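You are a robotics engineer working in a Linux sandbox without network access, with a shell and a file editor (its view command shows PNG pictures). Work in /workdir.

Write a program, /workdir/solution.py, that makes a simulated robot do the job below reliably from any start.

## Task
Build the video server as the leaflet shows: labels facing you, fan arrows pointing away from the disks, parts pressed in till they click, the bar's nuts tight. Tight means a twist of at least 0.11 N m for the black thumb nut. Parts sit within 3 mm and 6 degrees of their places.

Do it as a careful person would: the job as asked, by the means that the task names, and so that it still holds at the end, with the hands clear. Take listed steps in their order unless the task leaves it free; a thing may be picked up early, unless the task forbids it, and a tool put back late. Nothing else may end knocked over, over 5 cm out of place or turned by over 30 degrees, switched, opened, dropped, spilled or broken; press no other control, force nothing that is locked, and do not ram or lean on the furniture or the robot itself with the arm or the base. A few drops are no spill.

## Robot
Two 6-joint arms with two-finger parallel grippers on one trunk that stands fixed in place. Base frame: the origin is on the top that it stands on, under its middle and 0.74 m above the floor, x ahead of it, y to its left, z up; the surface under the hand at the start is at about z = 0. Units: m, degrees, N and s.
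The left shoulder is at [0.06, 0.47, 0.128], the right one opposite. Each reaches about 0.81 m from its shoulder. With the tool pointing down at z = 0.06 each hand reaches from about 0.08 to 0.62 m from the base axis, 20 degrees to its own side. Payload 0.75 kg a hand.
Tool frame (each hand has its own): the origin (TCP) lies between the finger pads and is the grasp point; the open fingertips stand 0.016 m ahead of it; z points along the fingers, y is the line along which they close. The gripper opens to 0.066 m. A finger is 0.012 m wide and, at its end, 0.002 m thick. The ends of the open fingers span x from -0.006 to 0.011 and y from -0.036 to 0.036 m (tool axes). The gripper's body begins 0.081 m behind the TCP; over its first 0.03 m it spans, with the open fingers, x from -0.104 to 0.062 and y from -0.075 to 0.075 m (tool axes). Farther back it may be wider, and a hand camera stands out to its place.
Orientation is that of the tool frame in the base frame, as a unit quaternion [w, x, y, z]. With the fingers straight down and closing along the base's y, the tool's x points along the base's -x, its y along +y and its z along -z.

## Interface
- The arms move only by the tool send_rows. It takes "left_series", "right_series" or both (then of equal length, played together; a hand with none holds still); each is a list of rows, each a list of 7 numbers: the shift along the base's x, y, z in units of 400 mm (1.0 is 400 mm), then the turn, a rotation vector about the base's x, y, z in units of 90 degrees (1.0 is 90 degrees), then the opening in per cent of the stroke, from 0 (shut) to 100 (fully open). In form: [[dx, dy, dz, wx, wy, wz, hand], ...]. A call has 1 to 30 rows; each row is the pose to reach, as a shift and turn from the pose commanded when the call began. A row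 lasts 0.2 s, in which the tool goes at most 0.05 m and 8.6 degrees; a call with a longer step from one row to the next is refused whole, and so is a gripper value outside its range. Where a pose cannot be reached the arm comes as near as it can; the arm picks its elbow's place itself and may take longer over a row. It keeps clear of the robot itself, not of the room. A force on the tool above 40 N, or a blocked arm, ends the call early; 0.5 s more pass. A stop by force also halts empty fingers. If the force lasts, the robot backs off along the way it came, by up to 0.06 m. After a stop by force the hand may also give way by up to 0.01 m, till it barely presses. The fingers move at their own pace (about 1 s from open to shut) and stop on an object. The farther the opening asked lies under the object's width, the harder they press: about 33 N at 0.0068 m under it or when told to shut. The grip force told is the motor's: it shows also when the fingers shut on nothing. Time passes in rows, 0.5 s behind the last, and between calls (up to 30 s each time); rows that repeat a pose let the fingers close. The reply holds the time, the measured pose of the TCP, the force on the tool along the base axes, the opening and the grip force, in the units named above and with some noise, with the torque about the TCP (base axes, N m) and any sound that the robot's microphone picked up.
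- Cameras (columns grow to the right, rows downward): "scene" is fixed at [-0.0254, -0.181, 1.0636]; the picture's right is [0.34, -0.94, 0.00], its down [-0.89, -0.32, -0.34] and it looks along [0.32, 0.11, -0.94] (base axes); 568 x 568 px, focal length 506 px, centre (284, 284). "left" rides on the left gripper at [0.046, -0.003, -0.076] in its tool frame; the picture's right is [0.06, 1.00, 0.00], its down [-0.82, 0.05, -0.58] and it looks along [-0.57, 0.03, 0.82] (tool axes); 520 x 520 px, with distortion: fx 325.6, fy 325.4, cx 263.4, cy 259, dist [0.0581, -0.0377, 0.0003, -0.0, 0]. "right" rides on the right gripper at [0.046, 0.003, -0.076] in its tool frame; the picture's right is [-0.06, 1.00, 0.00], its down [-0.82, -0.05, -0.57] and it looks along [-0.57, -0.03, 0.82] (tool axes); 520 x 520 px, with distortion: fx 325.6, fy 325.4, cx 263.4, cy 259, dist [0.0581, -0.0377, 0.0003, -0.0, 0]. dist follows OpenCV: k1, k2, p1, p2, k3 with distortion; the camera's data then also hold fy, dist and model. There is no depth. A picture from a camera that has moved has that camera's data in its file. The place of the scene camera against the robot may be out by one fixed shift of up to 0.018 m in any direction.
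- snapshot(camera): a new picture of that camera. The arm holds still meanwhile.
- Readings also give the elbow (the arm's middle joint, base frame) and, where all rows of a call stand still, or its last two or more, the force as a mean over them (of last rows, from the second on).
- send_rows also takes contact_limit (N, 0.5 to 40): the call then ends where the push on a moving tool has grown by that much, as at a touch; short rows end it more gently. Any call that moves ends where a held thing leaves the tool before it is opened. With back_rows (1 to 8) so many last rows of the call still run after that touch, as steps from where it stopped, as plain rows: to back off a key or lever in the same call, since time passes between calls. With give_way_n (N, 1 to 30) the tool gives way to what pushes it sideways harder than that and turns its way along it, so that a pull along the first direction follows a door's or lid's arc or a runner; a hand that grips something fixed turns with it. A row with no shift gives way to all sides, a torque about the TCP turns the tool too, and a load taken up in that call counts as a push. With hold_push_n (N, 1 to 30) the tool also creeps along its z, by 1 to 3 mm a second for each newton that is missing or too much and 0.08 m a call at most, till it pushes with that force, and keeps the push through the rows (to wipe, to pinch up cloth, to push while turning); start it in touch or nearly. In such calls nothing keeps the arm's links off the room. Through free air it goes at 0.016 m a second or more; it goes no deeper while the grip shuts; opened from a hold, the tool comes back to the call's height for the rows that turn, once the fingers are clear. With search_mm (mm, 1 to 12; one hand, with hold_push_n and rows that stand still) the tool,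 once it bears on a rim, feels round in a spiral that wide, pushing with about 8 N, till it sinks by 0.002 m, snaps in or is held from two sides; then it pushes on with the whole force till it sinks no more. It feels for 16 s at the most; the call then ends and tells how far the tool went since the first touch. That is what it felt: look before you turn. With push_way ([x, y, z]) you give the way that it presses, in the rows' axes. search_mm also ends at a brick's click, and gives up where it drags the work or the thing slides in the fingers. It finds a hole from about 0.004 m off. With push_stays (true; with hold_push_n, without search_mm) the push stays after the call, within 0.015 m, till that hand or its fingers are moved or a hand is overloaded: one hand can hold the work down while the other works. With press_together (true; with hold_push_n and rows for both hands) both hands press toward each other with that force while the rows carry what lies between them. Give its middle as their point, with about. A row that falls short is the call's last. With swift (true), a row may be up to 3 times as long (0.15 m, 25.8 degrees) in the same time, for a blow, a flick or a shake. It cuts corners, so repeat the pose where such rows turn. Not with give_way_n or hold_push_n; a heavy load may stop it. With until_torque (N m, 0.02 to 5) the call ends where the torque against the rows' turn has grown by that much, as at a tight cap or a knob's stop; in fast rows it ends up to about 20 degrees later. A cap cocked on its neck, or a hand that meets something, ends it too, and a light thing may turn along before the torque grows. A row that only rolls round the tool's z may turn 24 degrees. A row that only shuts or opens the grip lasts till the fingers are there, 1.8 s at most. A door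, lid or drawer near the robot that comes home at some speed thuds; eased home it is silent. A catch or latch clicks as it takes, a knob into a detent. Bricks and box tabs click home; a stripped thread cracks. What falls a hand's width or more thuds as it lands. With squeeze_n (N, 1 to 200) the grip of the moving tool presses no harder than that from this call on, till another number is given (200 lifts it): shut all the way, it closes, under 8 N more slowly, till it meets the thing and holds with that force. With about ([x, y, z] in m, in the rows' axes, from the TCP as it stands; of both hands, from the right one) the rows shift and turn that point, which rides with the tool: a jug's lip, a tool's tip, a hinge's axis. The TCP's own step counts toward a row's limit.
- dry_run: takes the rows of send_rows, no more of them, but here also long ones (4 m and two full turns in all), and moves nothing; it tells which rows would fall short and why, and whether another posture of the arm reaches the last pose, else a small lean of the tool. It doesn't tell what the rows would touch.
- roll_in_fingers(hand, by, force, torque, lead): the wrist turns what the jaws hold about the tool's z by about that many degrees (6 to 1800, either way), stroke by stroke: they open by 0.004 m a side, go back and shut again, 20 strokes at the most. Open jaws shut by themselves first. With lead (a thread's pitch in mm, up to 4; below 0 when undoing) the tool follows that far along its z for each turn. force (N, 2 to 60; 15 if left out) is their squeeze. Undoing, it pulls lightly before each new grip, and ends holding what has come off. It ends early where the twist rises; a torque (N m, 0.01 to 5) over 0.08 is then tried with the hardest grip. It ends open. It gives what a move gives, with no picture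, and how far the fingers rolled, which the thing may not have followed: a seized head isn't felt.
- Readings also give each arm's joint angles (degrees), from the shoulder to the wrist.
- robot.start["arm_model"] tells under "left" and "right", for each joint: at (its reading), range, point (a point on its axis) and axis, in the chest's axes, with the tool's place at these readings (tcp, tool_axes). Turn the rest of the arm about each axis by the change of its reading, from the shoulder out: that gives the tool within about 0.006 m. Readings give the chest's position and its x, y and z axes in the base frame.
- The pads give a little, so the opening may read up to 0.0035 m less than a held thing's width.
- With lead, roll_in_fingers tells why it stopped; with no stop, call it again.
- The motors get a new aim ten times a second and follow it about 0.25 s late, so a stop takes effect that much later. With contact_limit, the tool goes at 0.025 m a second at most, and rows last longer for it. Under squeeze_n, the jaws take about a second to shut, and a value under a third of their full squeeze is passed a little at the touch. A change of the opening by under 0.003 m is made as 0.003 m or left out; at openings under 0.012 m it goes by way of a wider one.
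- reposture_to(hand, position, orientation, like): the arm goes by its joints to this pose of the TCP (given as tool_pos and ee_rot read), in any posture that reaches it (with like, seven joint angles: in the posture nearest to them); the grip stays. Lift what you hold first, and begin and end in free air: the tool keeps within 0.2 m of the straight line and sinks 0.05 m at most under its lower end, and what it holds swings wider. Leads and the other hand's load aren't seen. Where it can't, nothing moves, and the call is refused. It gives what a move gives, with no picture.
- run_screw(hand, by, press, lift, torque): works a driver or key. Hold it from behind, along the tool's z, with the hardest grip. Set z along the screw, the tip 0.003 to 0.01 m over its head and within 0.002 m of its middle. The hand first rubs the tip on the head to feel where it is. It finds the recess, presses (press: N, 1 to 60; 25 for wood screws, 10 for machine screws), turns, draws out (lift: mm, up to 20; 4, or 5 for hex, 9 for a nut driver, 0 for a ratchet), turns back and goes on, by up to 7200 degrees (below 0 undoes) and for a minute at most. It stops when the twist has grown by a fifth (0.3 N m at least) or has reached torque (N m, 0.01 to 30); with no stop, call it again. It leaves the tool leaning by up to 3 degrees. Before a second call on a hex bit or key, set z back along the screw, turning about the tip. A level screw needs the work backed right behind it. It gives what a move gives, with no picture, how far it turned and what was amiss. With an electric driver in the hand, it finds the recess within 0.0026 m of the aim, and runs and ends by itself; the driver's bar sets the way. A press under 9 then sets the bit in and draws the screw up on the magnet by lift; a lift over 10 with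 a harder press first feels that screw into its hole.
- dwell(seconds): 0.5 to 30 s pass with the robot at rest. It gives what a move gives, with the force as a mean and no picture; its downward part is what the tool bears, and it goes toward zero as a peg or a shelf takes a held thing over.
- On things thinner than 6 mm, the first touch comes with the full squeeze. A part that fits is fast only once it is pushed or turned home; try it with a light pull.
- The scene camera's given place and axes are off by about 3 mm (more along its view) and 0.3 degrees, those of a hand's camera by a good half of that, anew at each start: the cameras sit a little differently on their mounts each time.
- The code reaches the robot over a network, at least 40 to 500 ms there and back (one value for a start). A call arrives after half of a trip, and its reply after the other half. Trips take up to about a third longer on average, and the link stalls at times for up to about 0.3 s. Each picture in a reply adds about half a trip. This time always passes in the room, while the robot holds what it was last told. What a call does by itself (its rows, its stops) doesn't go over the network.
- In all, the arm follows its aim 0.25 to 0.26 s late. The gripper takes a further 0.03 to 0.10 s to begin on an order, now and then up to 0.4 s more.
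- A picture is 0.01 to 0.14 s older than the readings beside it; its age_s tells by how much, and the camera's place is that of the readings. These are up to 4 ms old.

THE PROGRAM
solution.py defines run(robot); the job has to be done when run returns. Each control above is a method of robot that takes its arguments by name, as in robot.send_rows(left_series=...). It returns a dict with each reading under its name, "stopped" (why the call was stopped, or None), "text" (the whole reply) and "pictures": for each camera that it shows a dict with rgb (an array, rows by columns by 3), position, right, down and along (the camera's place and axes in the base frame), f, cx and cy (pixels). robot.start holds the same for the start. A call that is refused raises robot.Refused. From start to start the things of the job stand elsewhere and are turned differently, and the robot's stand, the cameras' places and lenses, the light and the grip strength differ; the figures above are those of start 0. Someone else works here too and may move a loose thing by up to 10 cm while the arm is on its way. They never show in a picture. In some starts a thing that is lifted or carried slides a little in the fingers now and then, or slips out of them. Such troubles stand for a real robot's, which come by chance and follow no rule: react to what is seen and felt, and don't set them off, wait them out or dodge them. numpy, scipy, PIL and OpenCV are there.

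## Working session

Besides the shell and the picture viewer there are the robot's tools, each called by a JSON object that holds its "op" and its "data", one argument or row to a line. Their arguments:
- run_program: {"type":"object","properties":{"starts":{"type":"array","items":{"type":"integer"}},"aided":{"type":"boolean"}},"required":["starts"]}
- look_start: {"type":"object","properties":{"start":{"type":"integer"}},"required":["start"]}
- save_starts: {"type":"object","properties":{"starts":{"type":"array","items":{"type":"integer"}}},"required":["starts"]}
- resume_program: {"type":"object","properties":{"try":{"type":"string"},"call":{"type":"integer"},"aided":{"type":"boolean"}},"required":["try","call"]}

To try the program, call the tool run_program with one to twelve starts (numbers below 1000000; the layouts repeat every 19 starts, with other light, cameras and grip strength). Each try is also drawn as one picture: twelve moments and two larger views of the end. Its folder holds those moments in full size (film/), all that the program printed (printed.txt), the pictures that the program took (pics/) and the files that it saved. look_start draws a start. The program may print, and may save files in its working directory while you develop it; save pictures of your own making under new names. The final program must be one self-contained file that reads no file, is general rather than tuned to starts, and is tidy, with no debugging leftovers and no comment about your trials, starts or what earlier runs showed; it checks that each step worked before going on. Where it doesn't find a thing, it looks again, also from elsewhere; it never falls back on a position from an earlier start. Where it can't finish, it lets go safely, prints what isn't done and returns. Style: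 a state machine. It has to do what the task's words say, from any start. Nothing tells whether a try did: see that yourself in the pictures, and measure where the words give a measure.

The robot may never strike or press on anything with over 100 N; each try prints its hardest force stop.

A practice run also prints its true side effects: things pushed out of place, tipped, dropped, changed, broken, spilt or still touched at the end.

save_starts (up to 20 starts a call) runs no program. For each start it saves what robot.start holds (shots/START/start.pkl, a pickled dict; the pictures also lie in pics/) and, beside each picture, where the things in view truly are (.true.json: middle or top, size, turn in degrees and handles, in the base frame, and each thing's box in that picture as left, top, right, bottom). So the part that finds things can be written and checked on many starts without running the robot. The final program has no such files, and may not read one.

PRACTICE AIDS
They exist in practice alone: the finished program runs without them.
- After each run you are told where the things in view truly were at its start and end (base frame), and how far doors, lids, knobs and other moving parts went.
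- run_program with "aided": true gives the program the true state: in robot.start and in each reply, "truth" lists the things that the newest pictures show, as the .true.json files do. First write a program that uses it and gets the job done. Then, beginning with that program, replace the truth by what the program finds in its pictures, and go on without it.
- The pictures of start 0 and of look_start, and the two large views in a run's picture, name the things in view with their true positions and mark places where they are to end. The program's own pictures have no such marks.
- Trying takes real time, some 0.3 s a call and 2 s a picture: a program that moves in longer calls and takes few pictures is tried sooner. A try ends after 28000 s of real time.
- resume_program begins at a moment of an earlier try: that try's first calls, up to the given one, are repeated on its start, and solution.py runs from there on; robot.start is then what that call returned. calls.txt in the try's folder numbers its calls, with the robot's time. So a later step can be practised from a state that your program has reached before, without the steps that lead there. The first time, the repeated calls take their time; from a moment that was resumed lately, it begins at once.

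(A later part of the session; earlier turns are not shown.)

```bash
cd /workdir && cat src/d_vision.py src/e_kinematics.py
```

```text
# ----------------------------------------------------------------------------
# Pictures, and fitting shapes to their edges
# ----------------------------------------------------------------------------

class View:
    """A picture with its lens, the camera's pose and what is known to be in it: the
    scenery, and the riders, whose poses are given in the camera's frame."""

    def __init__(self, picture, pose, scenery=(), riders=()):
        self.rgb, self.pose, self.scenery, self.riders = picture["rgb"], pose, scenery, riders
        self.focal = np.array([picture["f"], picture.get("fy", picture["f"])], float)
        self.centre = np.array([picture["cx"], picture["cy"]], float)
        self.lens = np.array(picture.get("dist", np.zeros(5)), float)
        self.size = np.array(self.rgb.shape[1::-1])

    def scene(self, bodies=()):
        return [*bodies, *(body for body in self.scenery if body not in bodies),
                *(Body(rider.shape, self.pose @ rider.pose) for rider in self.riders)]

    def bend(self, xy):
        x, y = xy[..., 0], xy[..., 1]
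        k1, k2, p1, p2, k3 = self.lens
        r = np.minimum(x * x + y * y, 1.8)
        radial = 1 + r * (k1 + r * (k2 + r * k3))
        return np.stack([x * radial + 2 * p1 * x * y + p2 * (r + 2 * x * x),
                         y * radial + 2 * p2 * x * y + p1 * (r + 2 * y * y)], -1)

    def pixels(self, xy):
        return self.bend(xy) * self.focal + self.centre

    def slopes(self, pixels):
        bent = (np.asarray(pixels, float) - self.centre) / self.focal
        xy = bent
        for _ in range(4):
            xy = xy + bent - self.bend(xy)
        return xy

    def project(self, points):
        local = apply(inv(self.pose), points)
        return self.pixels(local[..., :2] / np.maximum(local[..., 2:], 1.0))

    def inside(self, pixels, margin=0):
        return np.all((pixels >= margin) & (pixels <= self.size - 1 - margin), -1)

    def rays(self, pixels):
        xy = self.slopes(pixels)
        return np.concatenate([xy, np.ones_like(xy[..., :1])], -1) @ self.pose[:3, :3].T

    def on_level(self, pixels, height):
        rays, eye = self.rays(pixels), self.pose[:3, 3]
        return eye + rays * (height - eye[2]) / np.minimum(rays[..., 2:], -1e-3)

    def smoothed(self, sigma):
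        return cv2.GaussianBlur(self.rgb.astype(np.float32), (0, 0), sigma)

    def cast(self, scene, xy):
        """For rays of these slopes: the depth, the body hit and its colour."""
        xy = xy.astype(np.float32)
        order = np.argsort(xy[:, 0])
        x, y = xy[order].T
        rays = np.stack([x, y, np.ones_like(x)])
        depth = np.full(len(x), np.inf, np.float32)
        hit = np.full(len(x), -1)
        colour = np.full((len(x), 3), np.nan, np.float32)
        for index, body in enumerate(scene):
            shape, local = body.shape, inv(self.pose) @ body.pose
            corners = apply(local, shape.corners)
            flat = corners[:, :2] / np.maximum(corners[:, 2:], 1e-3)
            low, high = np.minimum.reduceat(flat, shape.starts), np.maximum.reduceat(flat, shape.starts)
            ahead = np.maximum.reduceat(corners[:, 2], shape.starts) > 0
            first, last = np.searchsorted(x, low[:, 0]), np.searchsorted(x, high[:, 0])
            for k in np.flatnonzero(ahead & (last > first)):
                band = y[first[k]:last[k]]
                ids = first[k] + np.flatnonzero((band > low[k, 1]) & (band < high[k, 1]))
                if not len(ids):
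                    continue
                solid = shape.solids[k]
                normals = solid.planes[:, :3] @ local[:3, :3].T
                offsets = solid.planes[:, 3] + normals @ local[:3, 3]
                front = offsets < 0
                if not front.any():
                    continue
                nearness = (normals / offsets[:, None]).astype(np.float32) @ rays[:, ids]
                enter, leave = nearness[front].min(0), nearness[~front].max(0, initial=1e-9)
                got = (enter > leave) & (enter * depth[ids] > 1)
                face = nearness[front][:, got].argmin(0)
                shade = 0.7 + 0.3 * solid.planes[front, :3] @ body.pose[2, :3]
                ids = ids[got]
                depth[ids], hit[ids] = 1 / enter[got], index
                colour[ids] = shade[face, None] * solid.colour
        back = np.argsort(order)
        return depth[back], hit[back], colour[back]

    def sees(self, scene, points, slack=1.0):
        local = apply(inv(self.pose), points)
        xy = local[:, :2] / np.maximum(local[:, 2:], 1.0)
        return ((local[:, 2] > 1) & self.inside(self.pixels(xy), 3)
                & (self.cast(scene, xy)[0] > local[:, 2] - slack))


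def sample(image, pixels):
    pixels = pixels.astype(np.float32)
    flat = pixels.reshape(len(pixels), -1, 2)
    values = cv2.remap(image, flat[..., 0], flat[..., 1], cv2.INTER_LINEAR, borderMode=cv2.BORDER_REPLICATE)
    return values.reshape(pixels.shape[:-1] + image.shape[2:])


class Edges:
    """How well a picture shows the edges of some bodies, as they are shifted sideways.

    Across each edge the expected run of colours is compared with the picture. The bodies
    are taken to move together, by a step about the pivot."""

    HALF = 7

    def __init__(self, view, scene, bodies, pivot, reach=5.0, grain=1.0, most=700):
        self.count = 0
        self.pitch = pitch = 0.5 * grain
        eye, to_camera = view.pose[:3, 3], inv(view.pose)
        points, tangents, self.origin = [], [], []
        for index, body in enumerate(bodies):
            shape = body.shape
            facing = np.einsum("nkj,nj->nk", shape.sides, apply(inv(body.pose), eye) - shape.points) > 0
            ids = np.flatnonzero(np.where(shape.smooth, facing[:, 0] != facing[:, 1], facing.any(1)))
            points.append(apply(body.pose, shape.points[ids]))
            tangents.append(shape.tangents[ids] @ body.pose[:3, :3].T)
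            self.origin.append(np.c_[np.full(len(ids), index), ids])
        points, tangents, self.origin = np.vstack(points), np.vstack(tangents), np.vstack(self.origin)
        ids = np.flatnonzero(view.inside(view.project(points), 3 + 3 * grain))
        ids = ids[np.random.default_rng(0).permutation(len(ids))[:4 * most]]
        ids = ids[view.sees(scene, points[ids], 0.4)][:int(1.6 * most)]
        if not len(ids):
            return
        local, along = apply(to_camera, points[ids]), tangents[ids] @ view.pose[:3, :3]
        xy = local[:, :2] / local[:, 2:]
        way = unit(along[:, :2] - xy * along[:, 2:])
        across = way[:, ::-1] * [-1, 1]
        pixel = 1 / view.focal[0]

        # The expected profiles, blurred like the picture.
        spots = (np.arange(-self.HALF - 3, self.HALF + 3) + 0.5) * pitch
        colours = view.cast(scene, (xy[:, None] + across[:, None] * spots[:, None] * pixel).reshape(-1, 2))[2]
        jumps = np.diff(colours.reshape(len(ids), -1, 3), axis=1)
        own = norm(jumps[:, self.HALF + 2], axis=1)
        keep = np.flatnonzero((own > 9) & np.isfinite(jumps).all((1, 2)))[:most]
        if not len(keep):
            return
        lag = np.arange(-self.HALF - 2, self.HALF + 3)
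        kernel = np.exp(-0.5 * ((lag[2:-2, None] - lag) / 2.2) ** 2)
        window = np.exp(-0.5 * (lag[2:-2] / 4.5) ** 2)
        expected = np.einsum("ij,njc->nic", kernel / kernel[self.HALF].sum(), jumps[keep])
        ids, local, xy, way, across = ids[keep], local[keep], xy[keep], way[keep], across[keep]

        # The profiles in the picture, and their likeness to the expected ones at each shift.
        span = int(np.ceil(reach / pitch))
        spots = (np.arange(-self.HALF - span - 1, self.HALF + span + 1) + 0.5) * pitch * pixel
        lines = xy[:, None] + across[:, None] * spots[:, None]
        image = view.smoothed(0.65 * grain)
        seen = sum(sample(image, view.pixels(lines + way[:, None] * k * grain * pixel)) for k in (-1.2, 0, 1.2)) / 3
        seen = np.lib.stride_tricks.sliding_window_view(np.diff(seen, axis=1), 2 * self.HALF + 1, axis=1)
        strength = np.sqrt(np.einsum("nic,i->n", expected ** 2, window))
        energy = np.einsum("nsci,nsci,i->ns", seen, seen, window.astype(np.float32))
        overlap = np.einsum("nsci,nic->ns", seen, (expected * window[:, None]).astype(np.float32))
        floor = 2.5 ** 2 + (0.12 * strength) ** 2
        self.likeness = overlap / strength[:, None] / np.sqrt(energy + floor[:, None])
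        self.shifts = np.arange(-span, span + 1) * pitch
        self.weight = np.minimum(own[keep] / 45, 1.0)
        self.count, self.origin, self.points = len(ids), self.origin[ids], points[ids]
        self.image_points, self.across = view.pixels(xy), across
        pull = np.c_[across, -(across * xy).sum(1)] / local[:, 2:] / pixel @ view.pose[:3, :3].T
        self.jacobian = np.c_[pull, rad(np.cross(self.points - pivot, pull))]

    def likeness_at(self, steps):
        """Each edge's likeness after each of these steps."""
        index = np.rint((self.jacobian @ steps.T - self.shifts[0]) / self.pitch).astype(int)
        values = np.take_along_axis(self.likeness, np.clip(index, 0, len(self.shifts) - 1), 1)
        return np.where((index >= 0) & (index < len(self.shifts)), values, 0)

    def merit(self, steps):
        return self.weight @ np.maximum(self.likeness_at(steps), 0) ** 2

    def offsets(self, step, sigma):
        """Where each edge is found near its place after the step, and how surely."""
        now = self.jacobian @ step
        odds = np.exp(12 * (self.likeness - 0.55) - 0.5 * ((self.shifts - now[:, None]) / sigma) ** 2)
        total = odds.sum(1) + 1e-12
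        found = odds @ self.shifts / total
        return found, self.weight * total / (total + 3) / (1 + ((found - now) / sigma) ** 2)


class Fit:
    """The step that lays edges on a picture, its information, the bias that the prior gave
    it and the share of edges found."""

    def __init__(self, edge_sets, prior, start=None, search=0):
        edge_sets = [e for e in edge_sets if e.count]
        self.step, self.bias, self.information = np.zeros(6), np.zeros(6), np.zeros((6, 6))
        self.share, self.count = 0.0, sum(e.weight.sum() for e in edge_sets)
        if not edge_sets:
            return
        centre = np.zeros(6) if start is None else start
        stiffness, step = inv(prior), np.zeros(6)
        if search:
            step = self.best_guess(edge_sets, prior, search)
        for sigma in (4, 3, 2.5, 2, 2, 2):
            information, pull = np.zeros((6, 6)), np.zeros(6)
            for e in edge_sets:
                found, weight = e.offsets(step, sigma * e.pitch)
                weight = weight / (1.6 * e.pitch) ** 2 / np.sqrt(1 + e.count / 60)
                information += e.jacobian.T * weight @ e.jacobian
                pull += e.jacobian.T * weight @ found
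            step = np.linalg.solve(information + stiffness, pull + stiffness @ centre)
        self.step, self.information = step, information
        self.bias = step - np.linalg.solve(information + 0.02 * stiffness, pull + 0.02 * stiffness @ centre)
        self.share = sum(e.weight @ np.clip(e.likeness_at(step[None])[:, 0] * 2.5 - 0.75, 0, 1)
                         for e in edge_sets) / self.count

    @staticmethod
    def best_guess(edge_sets, prior, tries):
        rng, root = np.random.default_rng(1), np.linalg.cholesky(prior)
        steps = np.vstack([np.zeros(6), rng.normal(size=(tries, 6)) @ root.T])
        for scale in (0.4, 0.2, 0.1, 0):
            merit = sum(e.merit(steps) for e in edge_sets)
            merit *= 1 - 0.01 * (np.linalg.solve(root, steps.T) ** 2).sum(0)
            best = steps[np.argsort(-merit)[:8]]
            steps = np.vstack([best, np.repeat(best, tries // 16, 0)
                               + scale * rng.normal(size=(8 * (tries // 16), 6)) @ root.T])
        return best[0]


def align(views, bodies, pivot, prior, move_views=False, finest=1.0):
    """Lays the bodies on their edges in the views, from coarse to fine. Moves either the
    bodies together or the views. Returns the last fit, with the whole step."""
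    points = np.vstack([apply(body.pose, body.shape.points[::3]) for body in bodies])
    steps = np.linalg.cholesky(prior).T[:, None]
    blur = size = 0.0
    for view in views:
        shown = points[view.inside(view.project(points))]
        if len(shown):
            moved = shown + steps[..., :3] + np.cross(rad(steps[..., 3:]), shown - pivot)
            blur = max(blur, np.median(norm(view.project(moved) - view.project(shown), axis=(0, 2))))
            size = max(size, np.ptp(view.project(shown), axis=0).max())
    grains = [grain for grain, least in ((5, 10), (3, 4.5), (1.8, 1.8))
              if blur > least and finest < grain < size / 14] + [finest]
    total = np.zeros(6)
    for stage, grain in enumerate(grains):
        reach = 4.5 * grain if stage else np.clip(2.4 * blur, 4 * grain, 45)
        edge_sets = [Edges(view, view.scene(bodies), bodies, pivot, reach, grain, 700 if grain < 2 else 350)
                     for view in views]
        fit = Fit(edge_sets, prior, -total, search=500 if stage == 0 and blur > 1.8 else 0)
        motion = nudged(shift(*pivot), fit.step) @ shift(*-pivot)
        for thing in views if move_views else bodies:
            thing.pose = (inv(motion) if move_views else motion) @ thing.pose
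        total, pivot = total + fit.step, apply(inv(motion) if move_views else motion, pivot)
    fit.step = total
    return fit


# ----------------------------------------------------------------------------
# An arm's kinematics, and its calibration against the kit
# ----------------------------------------------------------------------------

def spin(axis, angles):
    """Rotation matrices about a main axis, for any array of angles."""
    c, s = np.cos(rad(angles)), np.sin(rad(angles))
    i, j = (axis + 1) % 3, (axis + 2) % 3
    matrices = np.zeros(np.shape(angles) + (3, 3))
    matrices[..., axis, axis] = 1
    matrices[..., i, i], matrices[..., j, j], matrices[..., j, i], matrices[..., i, j] = c, c, s, -s
    return matrices


class Chain:
    """The six joints of one arm, in the robot's base frame. All methods take arrays."""

    UPPER, FORE, HAND, CRANK = 305.85, 300.0, 199.7, 11.227
    LOW, HIGH = np.array([-175, -104, 2, -175, 10, -175.0]), np.array([175, 70, 178, 175, 126, 175.0])
    TO_TOOL = ry(90)[:3, :3]

    def __init__(self, side):
        self.sign = 1 if side == "right" else -1
        self.shoulder = np.array([60.0, -470.0 * self.sign, 128.0])

    def links(self, q):
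        """The tool's pose, and a point and the direction of each joint's axis."""
        q, sign = np.moveaxis(q, -1, 0), self.sign
        waist = spin(2, sign * q[0])
        upper, fore = waist @ spin(1, q[1] + self.CRANK - 90), waist @ spin(1, q[1] + q[2] - 90)
        rolled = fore @ spin(0, sign * q[3])
        hand = rolled @ spin(1, q[4]) @ spin(0, sign * q[5])
        elbow = self.shoulder + self.UPPER * upper[..., 0]
        wrist = elbow + self.FORE * fore[..., 0]
        pose = np.zeros(q.shape[1:] + (4, 4))
        pose[..., :3, :3], pose[..., :3, 3], pose[..., 3, 3] = hand @ self.TO_TOOL, wrist + self.HAND * hand[..., 0], 1
        shoulder = np.broadcast_to(self.shoulder, elbow.shape)
        points = np.stack([shoulder, shoulder, elbow, wrist, wrist, wrist], -2)
        axes = np.stack([sign * waist[..., 2], waist[..., 1], waist[..., 1],
                         sign * fore[..., 0], rolled[..., 1], sign * hand[..., 0]], -2)
        return pose, points, axes

    def tool(self, q):
        return self.links(q)[0]

    def jacobian(self, q, point):
        """The step of a frame at this point of the hand for a degree of each joint."""
        _, points, axes = self.links(q)
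        return np.c_[rad(np.cross(axes, point - points)), axes].T

    def joints(self, pose):
        """Joint angles for a tool pose; not a number where it is out of reach."""
        wrist = pose[..., :3, 3] - self.HAND * pose[..., :3, 2] - self.shoulder
        heading = deg(np.arctan2(wrist[..., 1], wrist[..., 0]))
        cosine = ((wrist ** 2).sum(-1) - self.UPPER ** 2 - self.FORE ** 2) / (2 * self.UPPER * self.FORE)
        bend = np.arccos(np.where(np.abs(cosine) <= 1, cosine, np.nan))
        rise = np.arctan2(wrist[..., 2], np.hypot(wrist[..., 0], wrist[..., 1]))
        rise = rise + np.arctan2(self.FORE * np.sin(bend), self.UPPER + self.FORE * np.cos(bend))
        lean, bend = 90 - deg(rise) - self.CRANK, deg(bend) + self.CRANK
        fore = spin(2, heading) @ spin(1, lean + bend - 90)
        m = np.swapaxes(fore, -1, -2) @ pose[..., :3, :3] @ self.TO_TOOL.T
        roll, twist = deg(np.arctan2(m[..., 1, 0], -m[..., 2, 0])), deg(np.arctan2(m[..., 0, 1], m[..., 0, 2]))
        return np.stack([self.sign * heading, lean, bend, self.sign * roll,
                         deg(np.arccos(np.clip(m[..., 0, 0], -1, 1))), self.sign * twist], -1)


class Calibration:
    """Where an arm truly is: its base in the kit's frame, the offsets of its joints and
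    the place of its camera, fitted to all sightings of the kit."""

    PRIOR = spread(40, 40, 2, 0.3, 0.3, 5, *[2.0] * 6, 2, 2, 2, 0.3, 0.3, 0.3)
    SCATTER = spread(0.25, 0.25, 0.25, 0.06, 0.06, 0.06)

    def __init__(self, chain, base, mount):
        self.chain, self.first_base, self.first_mount = chain, base, mount
        self.sightings, self.covariance = [], self.PRIOR
        self.take(np.zeros(18))

    def take(self, values):
        self.values, self.offsets = values, values[6:12]
        self.base, self.mount = nudged(self.first_base, values[:6]), nudged(self.first_mount, values[12:])

    def camera(self, q):
        return self.base @ self.chain.tool(q + self.offsets) @ self.mount

    def joints(self, camera):
        return self.chain.joints(inv(self.base) @ camera @ inv(self.mount)) - self.offsets

    def linearised(self, q):
        """The camera's pose, and its steps for changes of the fitted values."""
        hand, points, axes = self.chain.links(q + self.offsets)
        hand, points, axes = self.base @ hand, apply(self.base, points), axes @ self.base[:3, :3].T
        pose = hand @ self.mount
        jacobian = np.zeros((6, 18))
        points, axes = np.vstack([np.tile(self.base[:3, 3], (3, 1)), points]), np.vstack([np.eye(3), axes])
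        jacobian[:3, :3], jacobian[:3, 12:15], jacobian[3:, 15:] = np.eye(3), hand[:3, :3], hand[:3, :3]
        jacobian[:3, 3:12], jacobian[3:, 3:12] = rad(np.cross(axes, pose[:3, 3] - points)).T, axes.T
        return pose, jacobian

    def doubt(self, q):
        jacobian = self.linearised(q)[1]
        return jacobian @ self.covariance @ jacobian.T + self.SCATTER

    def add(self, q, camera, information):
        self.sightings.append((q, camera, information @ inv(np.eye(6) + self.SCATTER @ information)))
        for k in range(3 if len(self.sightings) < 15 else 1):
            stiffness = inv(self.PRIOR)
            pull = -stiffness @ self.values
            for q, camera, information in self.sightings:
                pose, jacobian = self.linearised(q)
                miss = step_between(pose, camera)
                if k or len(self.sightings) >= 15:
                    information = information / (1 + miss @ information @ miss / 40)
                stiffness += jacobian.T @ information @ jacobian
                pull += jacobian.T @ information @ miss
            self.covariance = inv(stiffness)
            self.take(self.values + self.covariance @ pull)
```

```bash
cd /workdir && cat src/f_relief.py src/g_arm.py src/h_world.py
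```

```text
# ----------------------------------------------------------------------------
# Keeping clear of things: a height map, and points on the hand's skin
# ----------------------------------------------------------------------------

TIGHT, ROOMY, TRAVEL = range(3)


def skin(solids, spacing):
    """Points on the edges and faces of some solids."""
    points = [Shape(solids, spacing).points]
    for solid in solids:
        low, high = solid.corners.min(0), solid.corners.max(0)
        axes = [np.linspace(a, b, int((b - a) / spacing) + 2) for a, b in zip(low, high)]
        grid = np.stack(np.meshgrid(*axes), -1).reshape(-1, 3)
        depth = (grid @ solid.planes[:, :3].T - solid.planes[:, 3]).max(1)
        points += [grid[(depth < 0.01) & (depth > -0.6 * spacing)], solid.corners]
    points = np.vstack(points)
    return points[np.unique(np.rint(points / (0.7 * spacing)), axis=0, return_index=True)[1]]


@functools.lru_cache(64)
def hand_skin(width):
    """Points on the hand, and how fine a clearance each is given: 0 at the fingertips."""
    fingers = finger_solids(width, BLACK)
    tips, rest = skin(fingers[::len(FINGER_SECTIONS) - 1], 2.8), skin(fingers, 7)
    corners = np.vstack([solid.corners for solid in fingers])
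    groups = (np.vstack([tips[tips[:, 2] > -5], corners[corners[:, 2] > 0]]), rest[rest[:, 2] <= -5],
              np.vstack([skin(HAND_BODY, 16), *(solid.corners for solid in HAND_BODY)]))
    return np.vstack(groups).astype(np.float32), np.repeat(range(3), [len(g) for g in groups])


class Relief:
    """The heights of some bodies on a millimetre grid, and the same grown sideways."""

    LOW, SIZE = np.array([-480, -720]), (1020, 1440)
    RADII = (0, 2, 4, 10, 20, 40)
    MAPS = np.array([[1, 2, 3], [2, 3, 4], [3, 3, 4]])
    HEADROOM = np.array([[0.6, 2.5, 7], [0.6, 4, 12], [10, 10, 16]], np.float32)

    def __init__(self, bodies, ground=None):
        self.heights = np.zeros(self.SIZE, np.uint8) if ground is None else ground.heights.copy()
        for body in bodies:
            for solid in body.shape.solids:
                self.draw(solid, body.pose)

    def draw(self, solid, pose):
        corners = apply(pose, solid.corners)
        flat = corners[:, :2] - self.LOW
        low = np.clip(np.rint(flat.min(0)), 0, self.SIZE).astype(int)
        high = np.clip(np.rint(flat.max(0)) + 1, 0, self.SIZE).astype(int)
        if corners[:, 2].max() < 0.5 or (high <= low).any():
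            return
        mask = np.zeros(high - low, np.uint8)
        cv2.fillConvexPoly(mask, cv2.convexHull(np.rint((flat - low)[:, ::-1] * 8).astype(np.int32)), 1, shift=3)
        x, y = np.ogrid[low[0]:high[0], low[1]:high[1]]
        top = np.full(mask.shape, corners[:, 2].max(), np.float32)
        for normal, offset in zip(solid.planes[:, :3] @ pose[:3, :3].T, solid.planes[:, 3]):
            if 0.3 < normal[2] < 0.9999:
                level = offset + normal @ pose[:3, 3] - normal[0] * (x + self.LOW[0]) - normal[1] * (y + self.LOW[1])
                top = np.minimum(top, level / normal[2])
        window = self.heights[low[0]:high[0], low[1]:high[1]]
        np.maximum(window, np.clip(np.rint(top), 0, 255).astype(np.uint8) * mask, out=window)

    def grown(self):
        kernels = [cv2.getStructuringElement(kind, (3, 3)) for kind in (cv2.MORPH_CROSS, cv2.MORPH_RECT)]
        maps, heights = [self.heights], self.heights
        for radius in range(1, self.RADII[-1] + 1):
            heights = cv2.dilate(heights, kernels[radius % 5 in (2, 4)])
            if radius in self.RADII:
                maps.append(heights)
        return np.array(maps).ravel()

    def height(self, x, y, maps=0):
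        i = np.clip((x + (0.5 - float(self.LOW[0]))).astype(np.int32), 0, self.SIZE[0] - 1)
        j = np.clip((y + (0.5 - float(self.LOW[1]))).astype(np.int32), 0, self.SIZE[1] - 1)
        cells = self.grown if np.any(maps) else self.heights.ravel()
        return cells[i * self.SIZE[1] + j + np.int32(self.heights.size) * np.asarray(maps, np.int32)]

    def above(self, poses, points, maps=0, headroom=0):
        """For each pose, how far the lowest of its points lies above the heights."""
        points = np.vstack([points.T, np.ones(len(points))]).astype(np.float32)
        poses, gaps = np.asarray(poses, np.float32).reshape(-1, 4, 4), [np.zeros(0)]
        for k in range(0, len(poses), 64):
            x, y, z = (poses[k:k + 64, axis] @ points for axis in range(3))
            heights = self.height(x, y, maps)
            gaps.append((z - headroom - np.where(heights == 255, np.float32(400), heights)).min(1))
        return np.concatenate(gaps)

    def admits(self, poses, width, ease):
        """Whether the hand is clear at each of these tool poses."""
        points, kinds = hand_skin(round(width))
        maps, headroom = self.MAPS[ease][kinds], self.HEADROOM[ease][kinds]
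        free = self.above(poses, points[::9], maps[::9], headroom[::9]) > 0
        free[free] = self.above(poses[free], points, maps, headroom) > 0
        return free


# ----------------------------------------------------------------------------
# An arm: moving it to where it is meant to be, and looking with its camera
# ----------------------------------------------------------------------------

class Trouble(Exception):
    """A step did not go as planned."""


def camera_pose(picture):
    pose = shift(*1000 * np.array(picture["position"]))
    pose[:3, :3] = Rotation.from_matrix(np.c_[picture["right"], picture["down"], picture["along"]]).as_matrix()
    return pose


class Encoder:
    """Turns a picture's camera pose, which is finer and newer than the last reading, into a
    reading. The two differ by a mount on the tool and by a shift in the base frame."""

    def __init__(self):
        self.rows, self.values, self.turns = [np.c_[np.zeros((3, 3)), 0.15 * np.eye(3)]], [np.zeros(3)], []

    def tool(self, reading, camera):
        self.rows.append(np.c_[reading[:3, :3], np.eye(3)])
        self.values.append(camera[:3, 3] - reading[:3, 3])
        self.turns.append(reading[:3, :3].T @ camera[:3, :3])
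        places = np.linalg.lstsq(np.vstack(self.rows), np.concatenate(self.values), rcond=None)[0]
        self.mount = shift(*places[:3])
        self.mount[:3, :3] = Rotation.from_matrix(self.turns).mean().as_matrix()
        return shift(*-places[3:]) @ camera @ inv(self.mount)


class Lag:
    """How far each joint stays behind its aim: a sag, and a friction band on the side of its
    last motion. Both grow with the arm's weight on the joint, and are learnt from the readings."""

    TYPICAL = np.array([[0, 0, 0.12, 0], [0, -1.5, 0.17, 0.8], [0, -1.35, 0.15, 0.62],
                        [0, -4.5, 0.1, 2], [0, -4.5, 0.15, 2], [0, -5, 0.14, 2]])
    NOISE = np.array([0.12, 0.14, 0.21, 0.14, 0.19, 0.18])
    GIVE = np.array([0.18, 0.18, 0.157, 0.62, 0.62, 0.62])
    PRESLIDE = 0.07

    def __init__(self, chain):
        self.chain, self.values = chain, self.TYPICAL.copy()
        self.covariance = np.array([spread(0.1, 0.01 + 0.22 * abs(sag), 0.04, 0.01 + 0.2 * band)
                                    for _, sag, _, band in self.TYPICAL])
        self.side, self.moved, self.weight = np.zeros(6), np.zeros(6), 0.0

    def terms(self, q, side):
        """What the values are multiplied by, and the sag under the load."""
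        pose, points, axes = self.chain.links(q)
        elbow, wrist, hand, load = (np.cross(point - points, axes)[:, 2] / 1000 for point in (
            points[2], points[3], apply(pose, (-10, 0, -100)), pose[:3, 3]))
        lever = hand + 0.3 * wrist + 0.5 * elbow * (np.arange(6) < 2)
        return np.c_[np.ones(6), lever, side, side * np.abs(lever)], -self.GIVE * self.weight * load

    def aim(self, q, side=np.zeros(6)):
        terms, sag = self.terms(q, side)
        return q + sag + (terms * self.values).sum(1)

    def aims(self, q, path):
        aims, steps = [], np.diff([q, *path], axis=0)
        for step, goal in zip(steps, path):
            self.side = np.clip(self.side + step / self.PRESLIDE, -1, 1)
            aims.append(self.aim(goal, self.side))
        self.moved = np.abs(steps).sum(0)
        self.covariance[:, 0, 0] += min(0.015 + 0.001 * norm(self.moved), 0.06) ** 2
        return np.array(aims)

    def learn(self, q, aim):
        terms, misses = self.terms(q, self.side)[0], aim - self.aim(q, self.side)
        for j in np.flatnonzero((np.abs(self.side) == 1) & (self.moved > 0.4) & (np.abs(misses) < 1)):
            covariance = self.covariance[j]
            gain = covariance @ terms[j] / (terms[j] @ covariance @ terms[j] + self.NOISE[j] ** 2)
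            self.values[j] += gain * misses[j]
            covariance -= np.outer(gain, terms[j] @ covariance)


class Arm:
    """All poses are true ones of the tool, in the kit's frame."""

    HOME = np.array([10.0, -25.0, 105.0, 0.0, 100.0, 0.0])
    EFFORT = np.array([1, 1, 1, 0.7, 0.7, 0.5])
    SWEET_SPOT = 17

    def __init__(self, robot, side, world):
        self.robot, self.side, self.world, self.chain = robot, side, world, Chain(side)
        self.lag, self.opening, self.load, self.sounds = Lag(self.chain), STROKE, None, []
        self.read(robot.start)
        self.encoder = Encoder()
        self.encoder.tool(self.reading, camera_pose(robot.start["pictures"][side]))
        self.mount, self.patch = self.encoder.mount, np.eye(4)
        self.calibration = Calibration(self.chain, world.stand.pose, self.mount)
        self.aim = None

    # Readings and kinematics

    def read(self, reply):
        w, x, y, z = reply[self.side + "_ee_rot"]
        self.reading = shift(*1000 * np.array(reply[self.side + "_tool_pos"]))
        self.reading[:3, :3] = Rotation.from_quat([x, y, z, w]).as_matrix()
        q = self.chain.joints(self.reading)
        self.q = q if np.isfinite(q).all() else np.delete(reply[self.side + "_joint angles"], 2)
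        self.width = 1000 * reply[self.side + "_width"]
        self.force = np.array(reply[self.side + "_ft_force"])
        self.reply = reply
        self.sounds += reply.get("heard", "").replace(",", " ").split()

    def pose_at(self, q):
        return self.patch @ self.calibration.camera(q) @ inv(self.mount)

    @property
    def pose(self):
        return self.pose_at(self.q)

    def joints(self, poses):
        return self.calibration.joints(inv(self.patch) @ poses @ self.mount)

    def slack(self, q):
        """How many degrees these postures are from the arm's limits; below 0 if beyond."""
        ends = np.minimum(q - self.chain.LOW, self.chain.HIGH - q).min(-1) - 2.5
        return np.nan_to_num(np.minimum(ends, q[..., 2] - self.chain.CRANK - 9), nan=-1)

    # Motion

    def sync(self, aim):
        """Sets the commanded pose outright, as needed after the robot has altered it."""
        pose = self.chain.tool(aim)
        x, y, z, w = Rotation.from_matrix(pose[:3, :3]).as_quat().tolist()
        self.read(self.robot.reposture_to(hand=self.side, position=(pose[:3, 3] / 1000).tolist(),
                                          orientation=[w, x, y, z]))
        self.aim = aim

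    def play(self, aims, **options):
        """Sends joint aims as rows. Returns why they were stopped, if they were."""
        if self.aim is None:
            self.sync(self.lag.aim(self.q))
        smooth = [self.aim]
        for aim in aims:
            gap, angle = gap_between(self.chain.tool(smooth[-1]), self.chain.tool(aim))
            smooth += list(np.linspace(smooth[-1], aim, 2 + int(max(gap / 49, angle / 8.4)))[1:])
        for first in range(1, len(smooth), 30):
            origin, chunk = self.chain.tool(self.aim), smooth[first:first + 30]
            rows = [[*(step_between(origin, self.chain.tool(aim)) / np.repeat([400, 90], 3)).tolist(),
                     float(np.clip(100 * self.opening / STROKE, 0, 100))] for aim in chunk]
            self.read(self.robot.send_rows(**{self.side + "_series": rows}, **options))
            self.aim = chunk[-1]
            if self.reply["stopped"] or "short" in self.reply["text"]:
                self.aim = None
                return self.reply["stopped"] or "fell short"

    def paced(self, path, speed):
        """Rows along a fine path of postures, starting and ending gently."""
        poses = self.chain.tool(path)
        gaps = norm(np.diff(poses[:, :3, 3], axis=0), axis=1) / (0.2 * speed)
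        angles = deg(norm(np.diff(poses[:, :3, :3], axis=0), axis=(1, 2))) / 2 ** 0.5 / min(7.6, 1 + speed / 12)
        length = np.r_[0, np.cumsum(np.maximum(gaps, angles) + 1e-9)]
        rows = 1
        while True:
            pace = np.minimum(np.minimum(np.arange(1, rows + 1), np.arange(rows, 0, -1)) * 0.4 + (speed < 70), 1)
            if pace.sum() >= length[-1]:
                marks = np.cumsum(pace) / pace.sum() * length[-1]
                return [np.array([np.interp(mark, length, joint) for joint in path.T]) for mark in marks]
            rows += 1

    def line(self, start, goal):
        """Postures along the straight way between two poses."""
        step = step_between(start, goal)
        path = self.joints(np.array([nudged(start, step * t) for t in np.linspace(0, 1, 12)]))
        if not np.isfinite(path).all():
            raise Trouble("the way is out of reach")
        return path

    def follow(self, legs, free=True, settle=2, **options):
        """Runs legs of (path, speed). Free motion teaches the lag and must not be stopped."""
        rows = [row for path, speed in legs for row in self.paced(path, speed)]
        aims = self.lag.aims(self.q, rows + rows[-1:] * settle)
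        stopped = self.play(aims, **options)
        if stopped and free:
            raise Trouble("the arm was stopped: " + stopped)
        if free:
            self.lag.learn(self.q, self.aim)
        return stopped

    def slide(self, goal, speed=60, **options):
        return self.follow([(self.line(self.pose, goal), speed)], **options)

    def settle_at(self, goal, tolerance=0.7):
        """Goes to a pose, and again if it lands too far beside it."""
        for attempt in range(4):
            self.slide(shift(z=0.4 * (2 - attempt)) @ goal, 60)
            miss = step_between(goal, self.pose)
            if norm(miss[:2]) < tolerance * (1 + 0.2 * attempt):
                break

    def push(self, force, seconds=0.6, **options):
        """Presses straight down, with the rows standing still."""
        rows = [[0.0] * 6 + [100 * self.opening / STROKE]] * round(seconds / 0.2)
        way = (self.reading @ inv(self.pose))[:3, :3] @ -Z
        self.read(self.robot.send_rows(**{self.side + "_series": rows}, hold_push_n=force,
                                       push_way=way.tolist(), **options))
        self.aim = None

    def grip(self, opening):
        self.opening = opening
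        return self.play([self.lag.aim(self.q) if self.aim is None else self.aim])

    def clear(self, q, relief, ease=TRAVEL):
        """Whether the arm, with its load, is clear of everything in these postures."""
        poses = self.pose_at(q)
        free = relief.admits(poses, max(self.opening, self.width), ease)
        if self.load:
            free &= relief.above(poses @ self.load.in_hand, self.load.kind.skin, 3, 8) > 0
        _, joints, _ = self.chain.links(q + self.calibration.offsets)
        forearm = apply(self.calibration.base, np.linspace(joints[:, 2], joints[:, 3], 8))
        heights = relief.height(forearm[..., 0], forearm[..., 1], 5)
        return free & (forearm[..., 2] - 45 > heights).all(0)

    def route(self, start, goal):
        """The shortest clear way between two postures: straight, or by raised ones."""
        relief = self.world.relief(self.load)
        lift = np.array([0, -1, 0, 0, 1, 0])

        def raised(q):
            return [np.clip(q + k * lift, self.chain.LOW + 3, self.chain.HIGH - 3) for k in (5, 10, 18, 30)]

        def fine(a, b):
            return np.linspace(a, b, 3 + int(np.abs(a - b) @ [1, 1, 0.8, 0.4, 0.4, 0.25]))

        def length(way):
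            return sum(12 + norm((a - b) * self.EFFORT) for a, b in zip(way, way[1:]))

        @functools.cache
        def passable(a, b):
            blocked = ~self.clear(fine(np.array(a), np.array(b)), relief)
            if a == tuple(start):
                blocked &= ~np.logical_and.accumulate(blocked & (np.arange(len(blocked)) < 3))
            return not blocked[:-1].any()

        ups, downs = raised(start), raised(goal)
        vias = [[], *([q] for q in ups + downs), *([a, b] for a in ups for b in downs),
                *([a, np.r_[middle[0], self.HOME[1:5], middle[5]], b] for a in ups[1::2] for b in downs[1::2]
                  for middle in [(a + b) / 2])]
        for way in sorted(([start, *via, goal] for via in vias), key=length):
            if all(passable(tuple(a), tuple(b)) for a, b in zip(way, way[1:])):
                return [fine(a, b) for a, b in zip(way, way[1:])]
        raise Trouble("there is no clear way")

    def travel(self, goal, before=()):
        """Goes to a posture through free air, after the given legs."""
        start = before[-1][0][-1] if before else self.q
        self.follow([*before, *((path, 220) for path in self.route(start, goal))])
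        self.patch = np.eye(4)

    # Sight

    def snap(self):
        picture = self.robot.snapshot(camera=self.side)["pictures"][self.side]
        q = self.q = self.chain.joints(self.encoder.tool(self.reading, camera_pose(picture)))
        if self.load:
            self.load.pose = self.pose @ self.load.in_hand
        view = View(picture, self.patch @ self.calibration.camera(q), self.world.bodies(),
                    [Body(finger_mask(round(self.width)), inv(self.mount))])
        view.q = q
        return view

    def look(self):
        """A picture, with its pose corrected by the kit's edges. It also teaches the calibration."""
        self.patch = np.eye(4)
        view = self.snap()
        expected = view.pose
        fit = align([view], [self.world.kit], expected[:3, 3], self.calibration.doubt(view.q), move_views=True)
        view.fit = fit
        if fit.share > 0.35 and fit.count > 25:
            self.calibration.add(view.q, nudged(view.pose, fit.bias), fit.information)
            self.patch = view.pose @ inv(self.calibration.camera(view.q))
        else:
            view.pose = expected
        return view

    def vantage(self, point, distance, dislike=lambda ways: 0, slants=(0, 15, 30, 45), near=None):
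        """A posture from which the camera sees the point. Dislike rates the ways of looking."""
        circle = np.arange(0, 360, 22.5)
        slant, azimuth, roll = (a.ravel() for a in np.meshgrid(slants, circle, circle))
        cameras = np.tile(np.eye(4), (len(slant), 1, 1))
        cameras[:, :3, :3] = spin(2, azimuth) @ spin(1, 180 - slant) @ spin(2, roll)
        ways = cameras[:, :3, 2].copy()
        cameras[:, :3, 3] = point - distance * ways
        q = self.calibration.joints(cameras @ rx(-self.SWEET_SPOT))
        cost = norm((q - (self.q if near is None else near)) * self.EFFORT, axis=1) + 0.6 * slant + dislike(ways)
        order = np.flatnonzero((self.slack(q) > 0) & ((slant > 0) | (azimuth == 0)))
        order = order[np.argsort(cost[order])]
        relief, screen = self.world.relief(self.load), self.world.relief(self.load, *self.world.hazards)
        sight = np.outer(np.linspace(0, distance - 25, 80), Z)
        for first in range(0, len(order), 24):
            ids = order[first:first + 24]
            ids = ids[self.clear(q[ids], relief) & (screen.above(cameras[ids], sight) > 0)]
            if len(ids):
                return q[ids[0]]
        raise Trouble("there is no place to look from")

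    def find_kit(self):
        """The first sighting of the kit, which is told by its two green boards."""
        for k in range(6):
            self.travel(self.vantage(np.array([10.0, 0, 20]) + 30 * (k % 3) * self.chain.sign * Y, 340,
                                     lambda ways: 90 * norm(ways - rz(25 * (k % 2))[:3, :3] @ [0.4, 0, -0.9], axis=1)))
            view = self.snap()
            for pose in [inv(place) @ view.pose for place in green_places(view)]:
                view.pose = pose
                pivot = view.on_level(view.centre - [0, 100], PCB)
                align([view], [self.world.kit], pivot, spread(9, 9, 7, 2.5, 2.5, 2.5), move_views=True, finest=2)
                fit = align([view], [self.world.kit], view.pose[:3, 3], spread(3, 3, 3, 0.7, 0.7, 0.7), move_views=True)
                if fit.share > 0.42:
                    self.calibration.add(view.q, view.pose, fit.information)
                    self.world.stand.pose = self.calibration.base
                    view.fit = fit
                    return view
        raise Trouble("the kit is not to be seen")

    def find_fingers(self, views):
        """Corrects the camera's place on the hand by the open fingers in some pictures."""
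        fingers = Body(fingertip_shape(self.width), np.eye(4))
        views = [copy.copy(view) for view in views]
        for view in views:
            view.pose, view.scenery, view.riders = self.mount, [BACKDROP], []
        fit = align(views, [fingers], self.mount[:3, 3], spread(1.8, 1.4, 2.2, 0.15, 0.15, 0.15))
        if fit.share > 0.3:
            self.mount = inv(fingers.pose) @ self.mount
        return fit


def green_places(view):
    """Poses of the kit that lay its boards on the green in a picture, the best first."""
    pitch = 6.0
    xs, ys = np.arange(-330, 330, pitch), np.arange(-420, 420, pitch)
    points = np.stack(np.meshgrid(xs, ys, [PCB], indexing="ij"), -1).reshape(-1, 3)
    colours = sample(view.smoothed(1.5), view.project(points).reshape(len(xs), len(ys), 2))
    shown = view.sees(view.scene()[-1:], points).reshape(len(xs), len(ys))
    green = colours[..., 1] > 1.25 * np.maximum(colours[..., 0], colours[..., 2]) + 2
    evidence = (shown * np.where(green, 1, -0.25)).astype(np.float32)
    grid = np.stack(np.meshgrid(np.arange(-162, 163, pitch), np.arange(-240, 241, pitch), indexing="ij"), -1)
    peaks = []
    for yaw in (-12, -6, 0, 6, 12):
        x, y = np.moveaxis(grid @ rz(yaw)[:2, :2], -1, 0)
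        pattern = np.full(x.shape, -0.7, np.float32)
        for (x0, x1), (y0, y1) in (MAINBOARD, BACKPLANE):
            pattern[(x > x0) & (x < x1) & (y > y0) & (y < y1)] = 1
        score = cv2.filter2D(evidence, -1, pattern, borderType=cv2.BORDER_CONSTANT)
        peaks += [(score[i, j] * (1 - abs(yaw) / 200), xs[i], ys[j], yaw)
                  for i, j in np.argwhere((score == cv2.dilate(score, np.ones((15, 15)))) & (score > 0))]
    places = []
    for _, x, y, yaw in sorted(peaks, reverse=True):
        if all(norm(place[:2, 3] - (x, y)) > 40 for place in places):
            places.append(shift(x, y) @ rz(yaw))
    return places[:3]


# ----------------------------------------------------------------------------
# What is known to be on the table
# ----------------------------------------------------------------------------

class World:
    """The kit, its surroundings and the parts found so far, in the kit's frame."""

    def __init__(self):
        self.kit, self.leaflet = Body(KIT, np.eye(4)), Body(LEAFLET, LEAFLET_PLACE)
        self.stand = Body(STAND, shift(-310, 5, 0))
        self.hazards = [Body(UNSURVEYED, np.eye(4))]
        self.parts, self.reliefs = [], {}

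    def bodies(self):
        return [self.kit, self.leaflet, self.stand, *self.parts]

    def relief(self, *without):
        fixed = [self.kit, self.leaflet, self.stand]
        loose = [body for body in self.parts + self.hazards if body not in without]
        return self.kept_relief(loose, self.kept_relief(fixed))

    def kept_relief(self, bodies, ground=None):
        key = ground, *((body.shape, body.pose.tobytes()) for body in bodies)
        self.reliefs[key] = self.reliefs.pop(key, None) or Relief(bodies, ground)
        if len(self.reliefs) > 5:
            del self.reliefs[next(iter(self.reliefs))]
        return self.reliefs[key]
```

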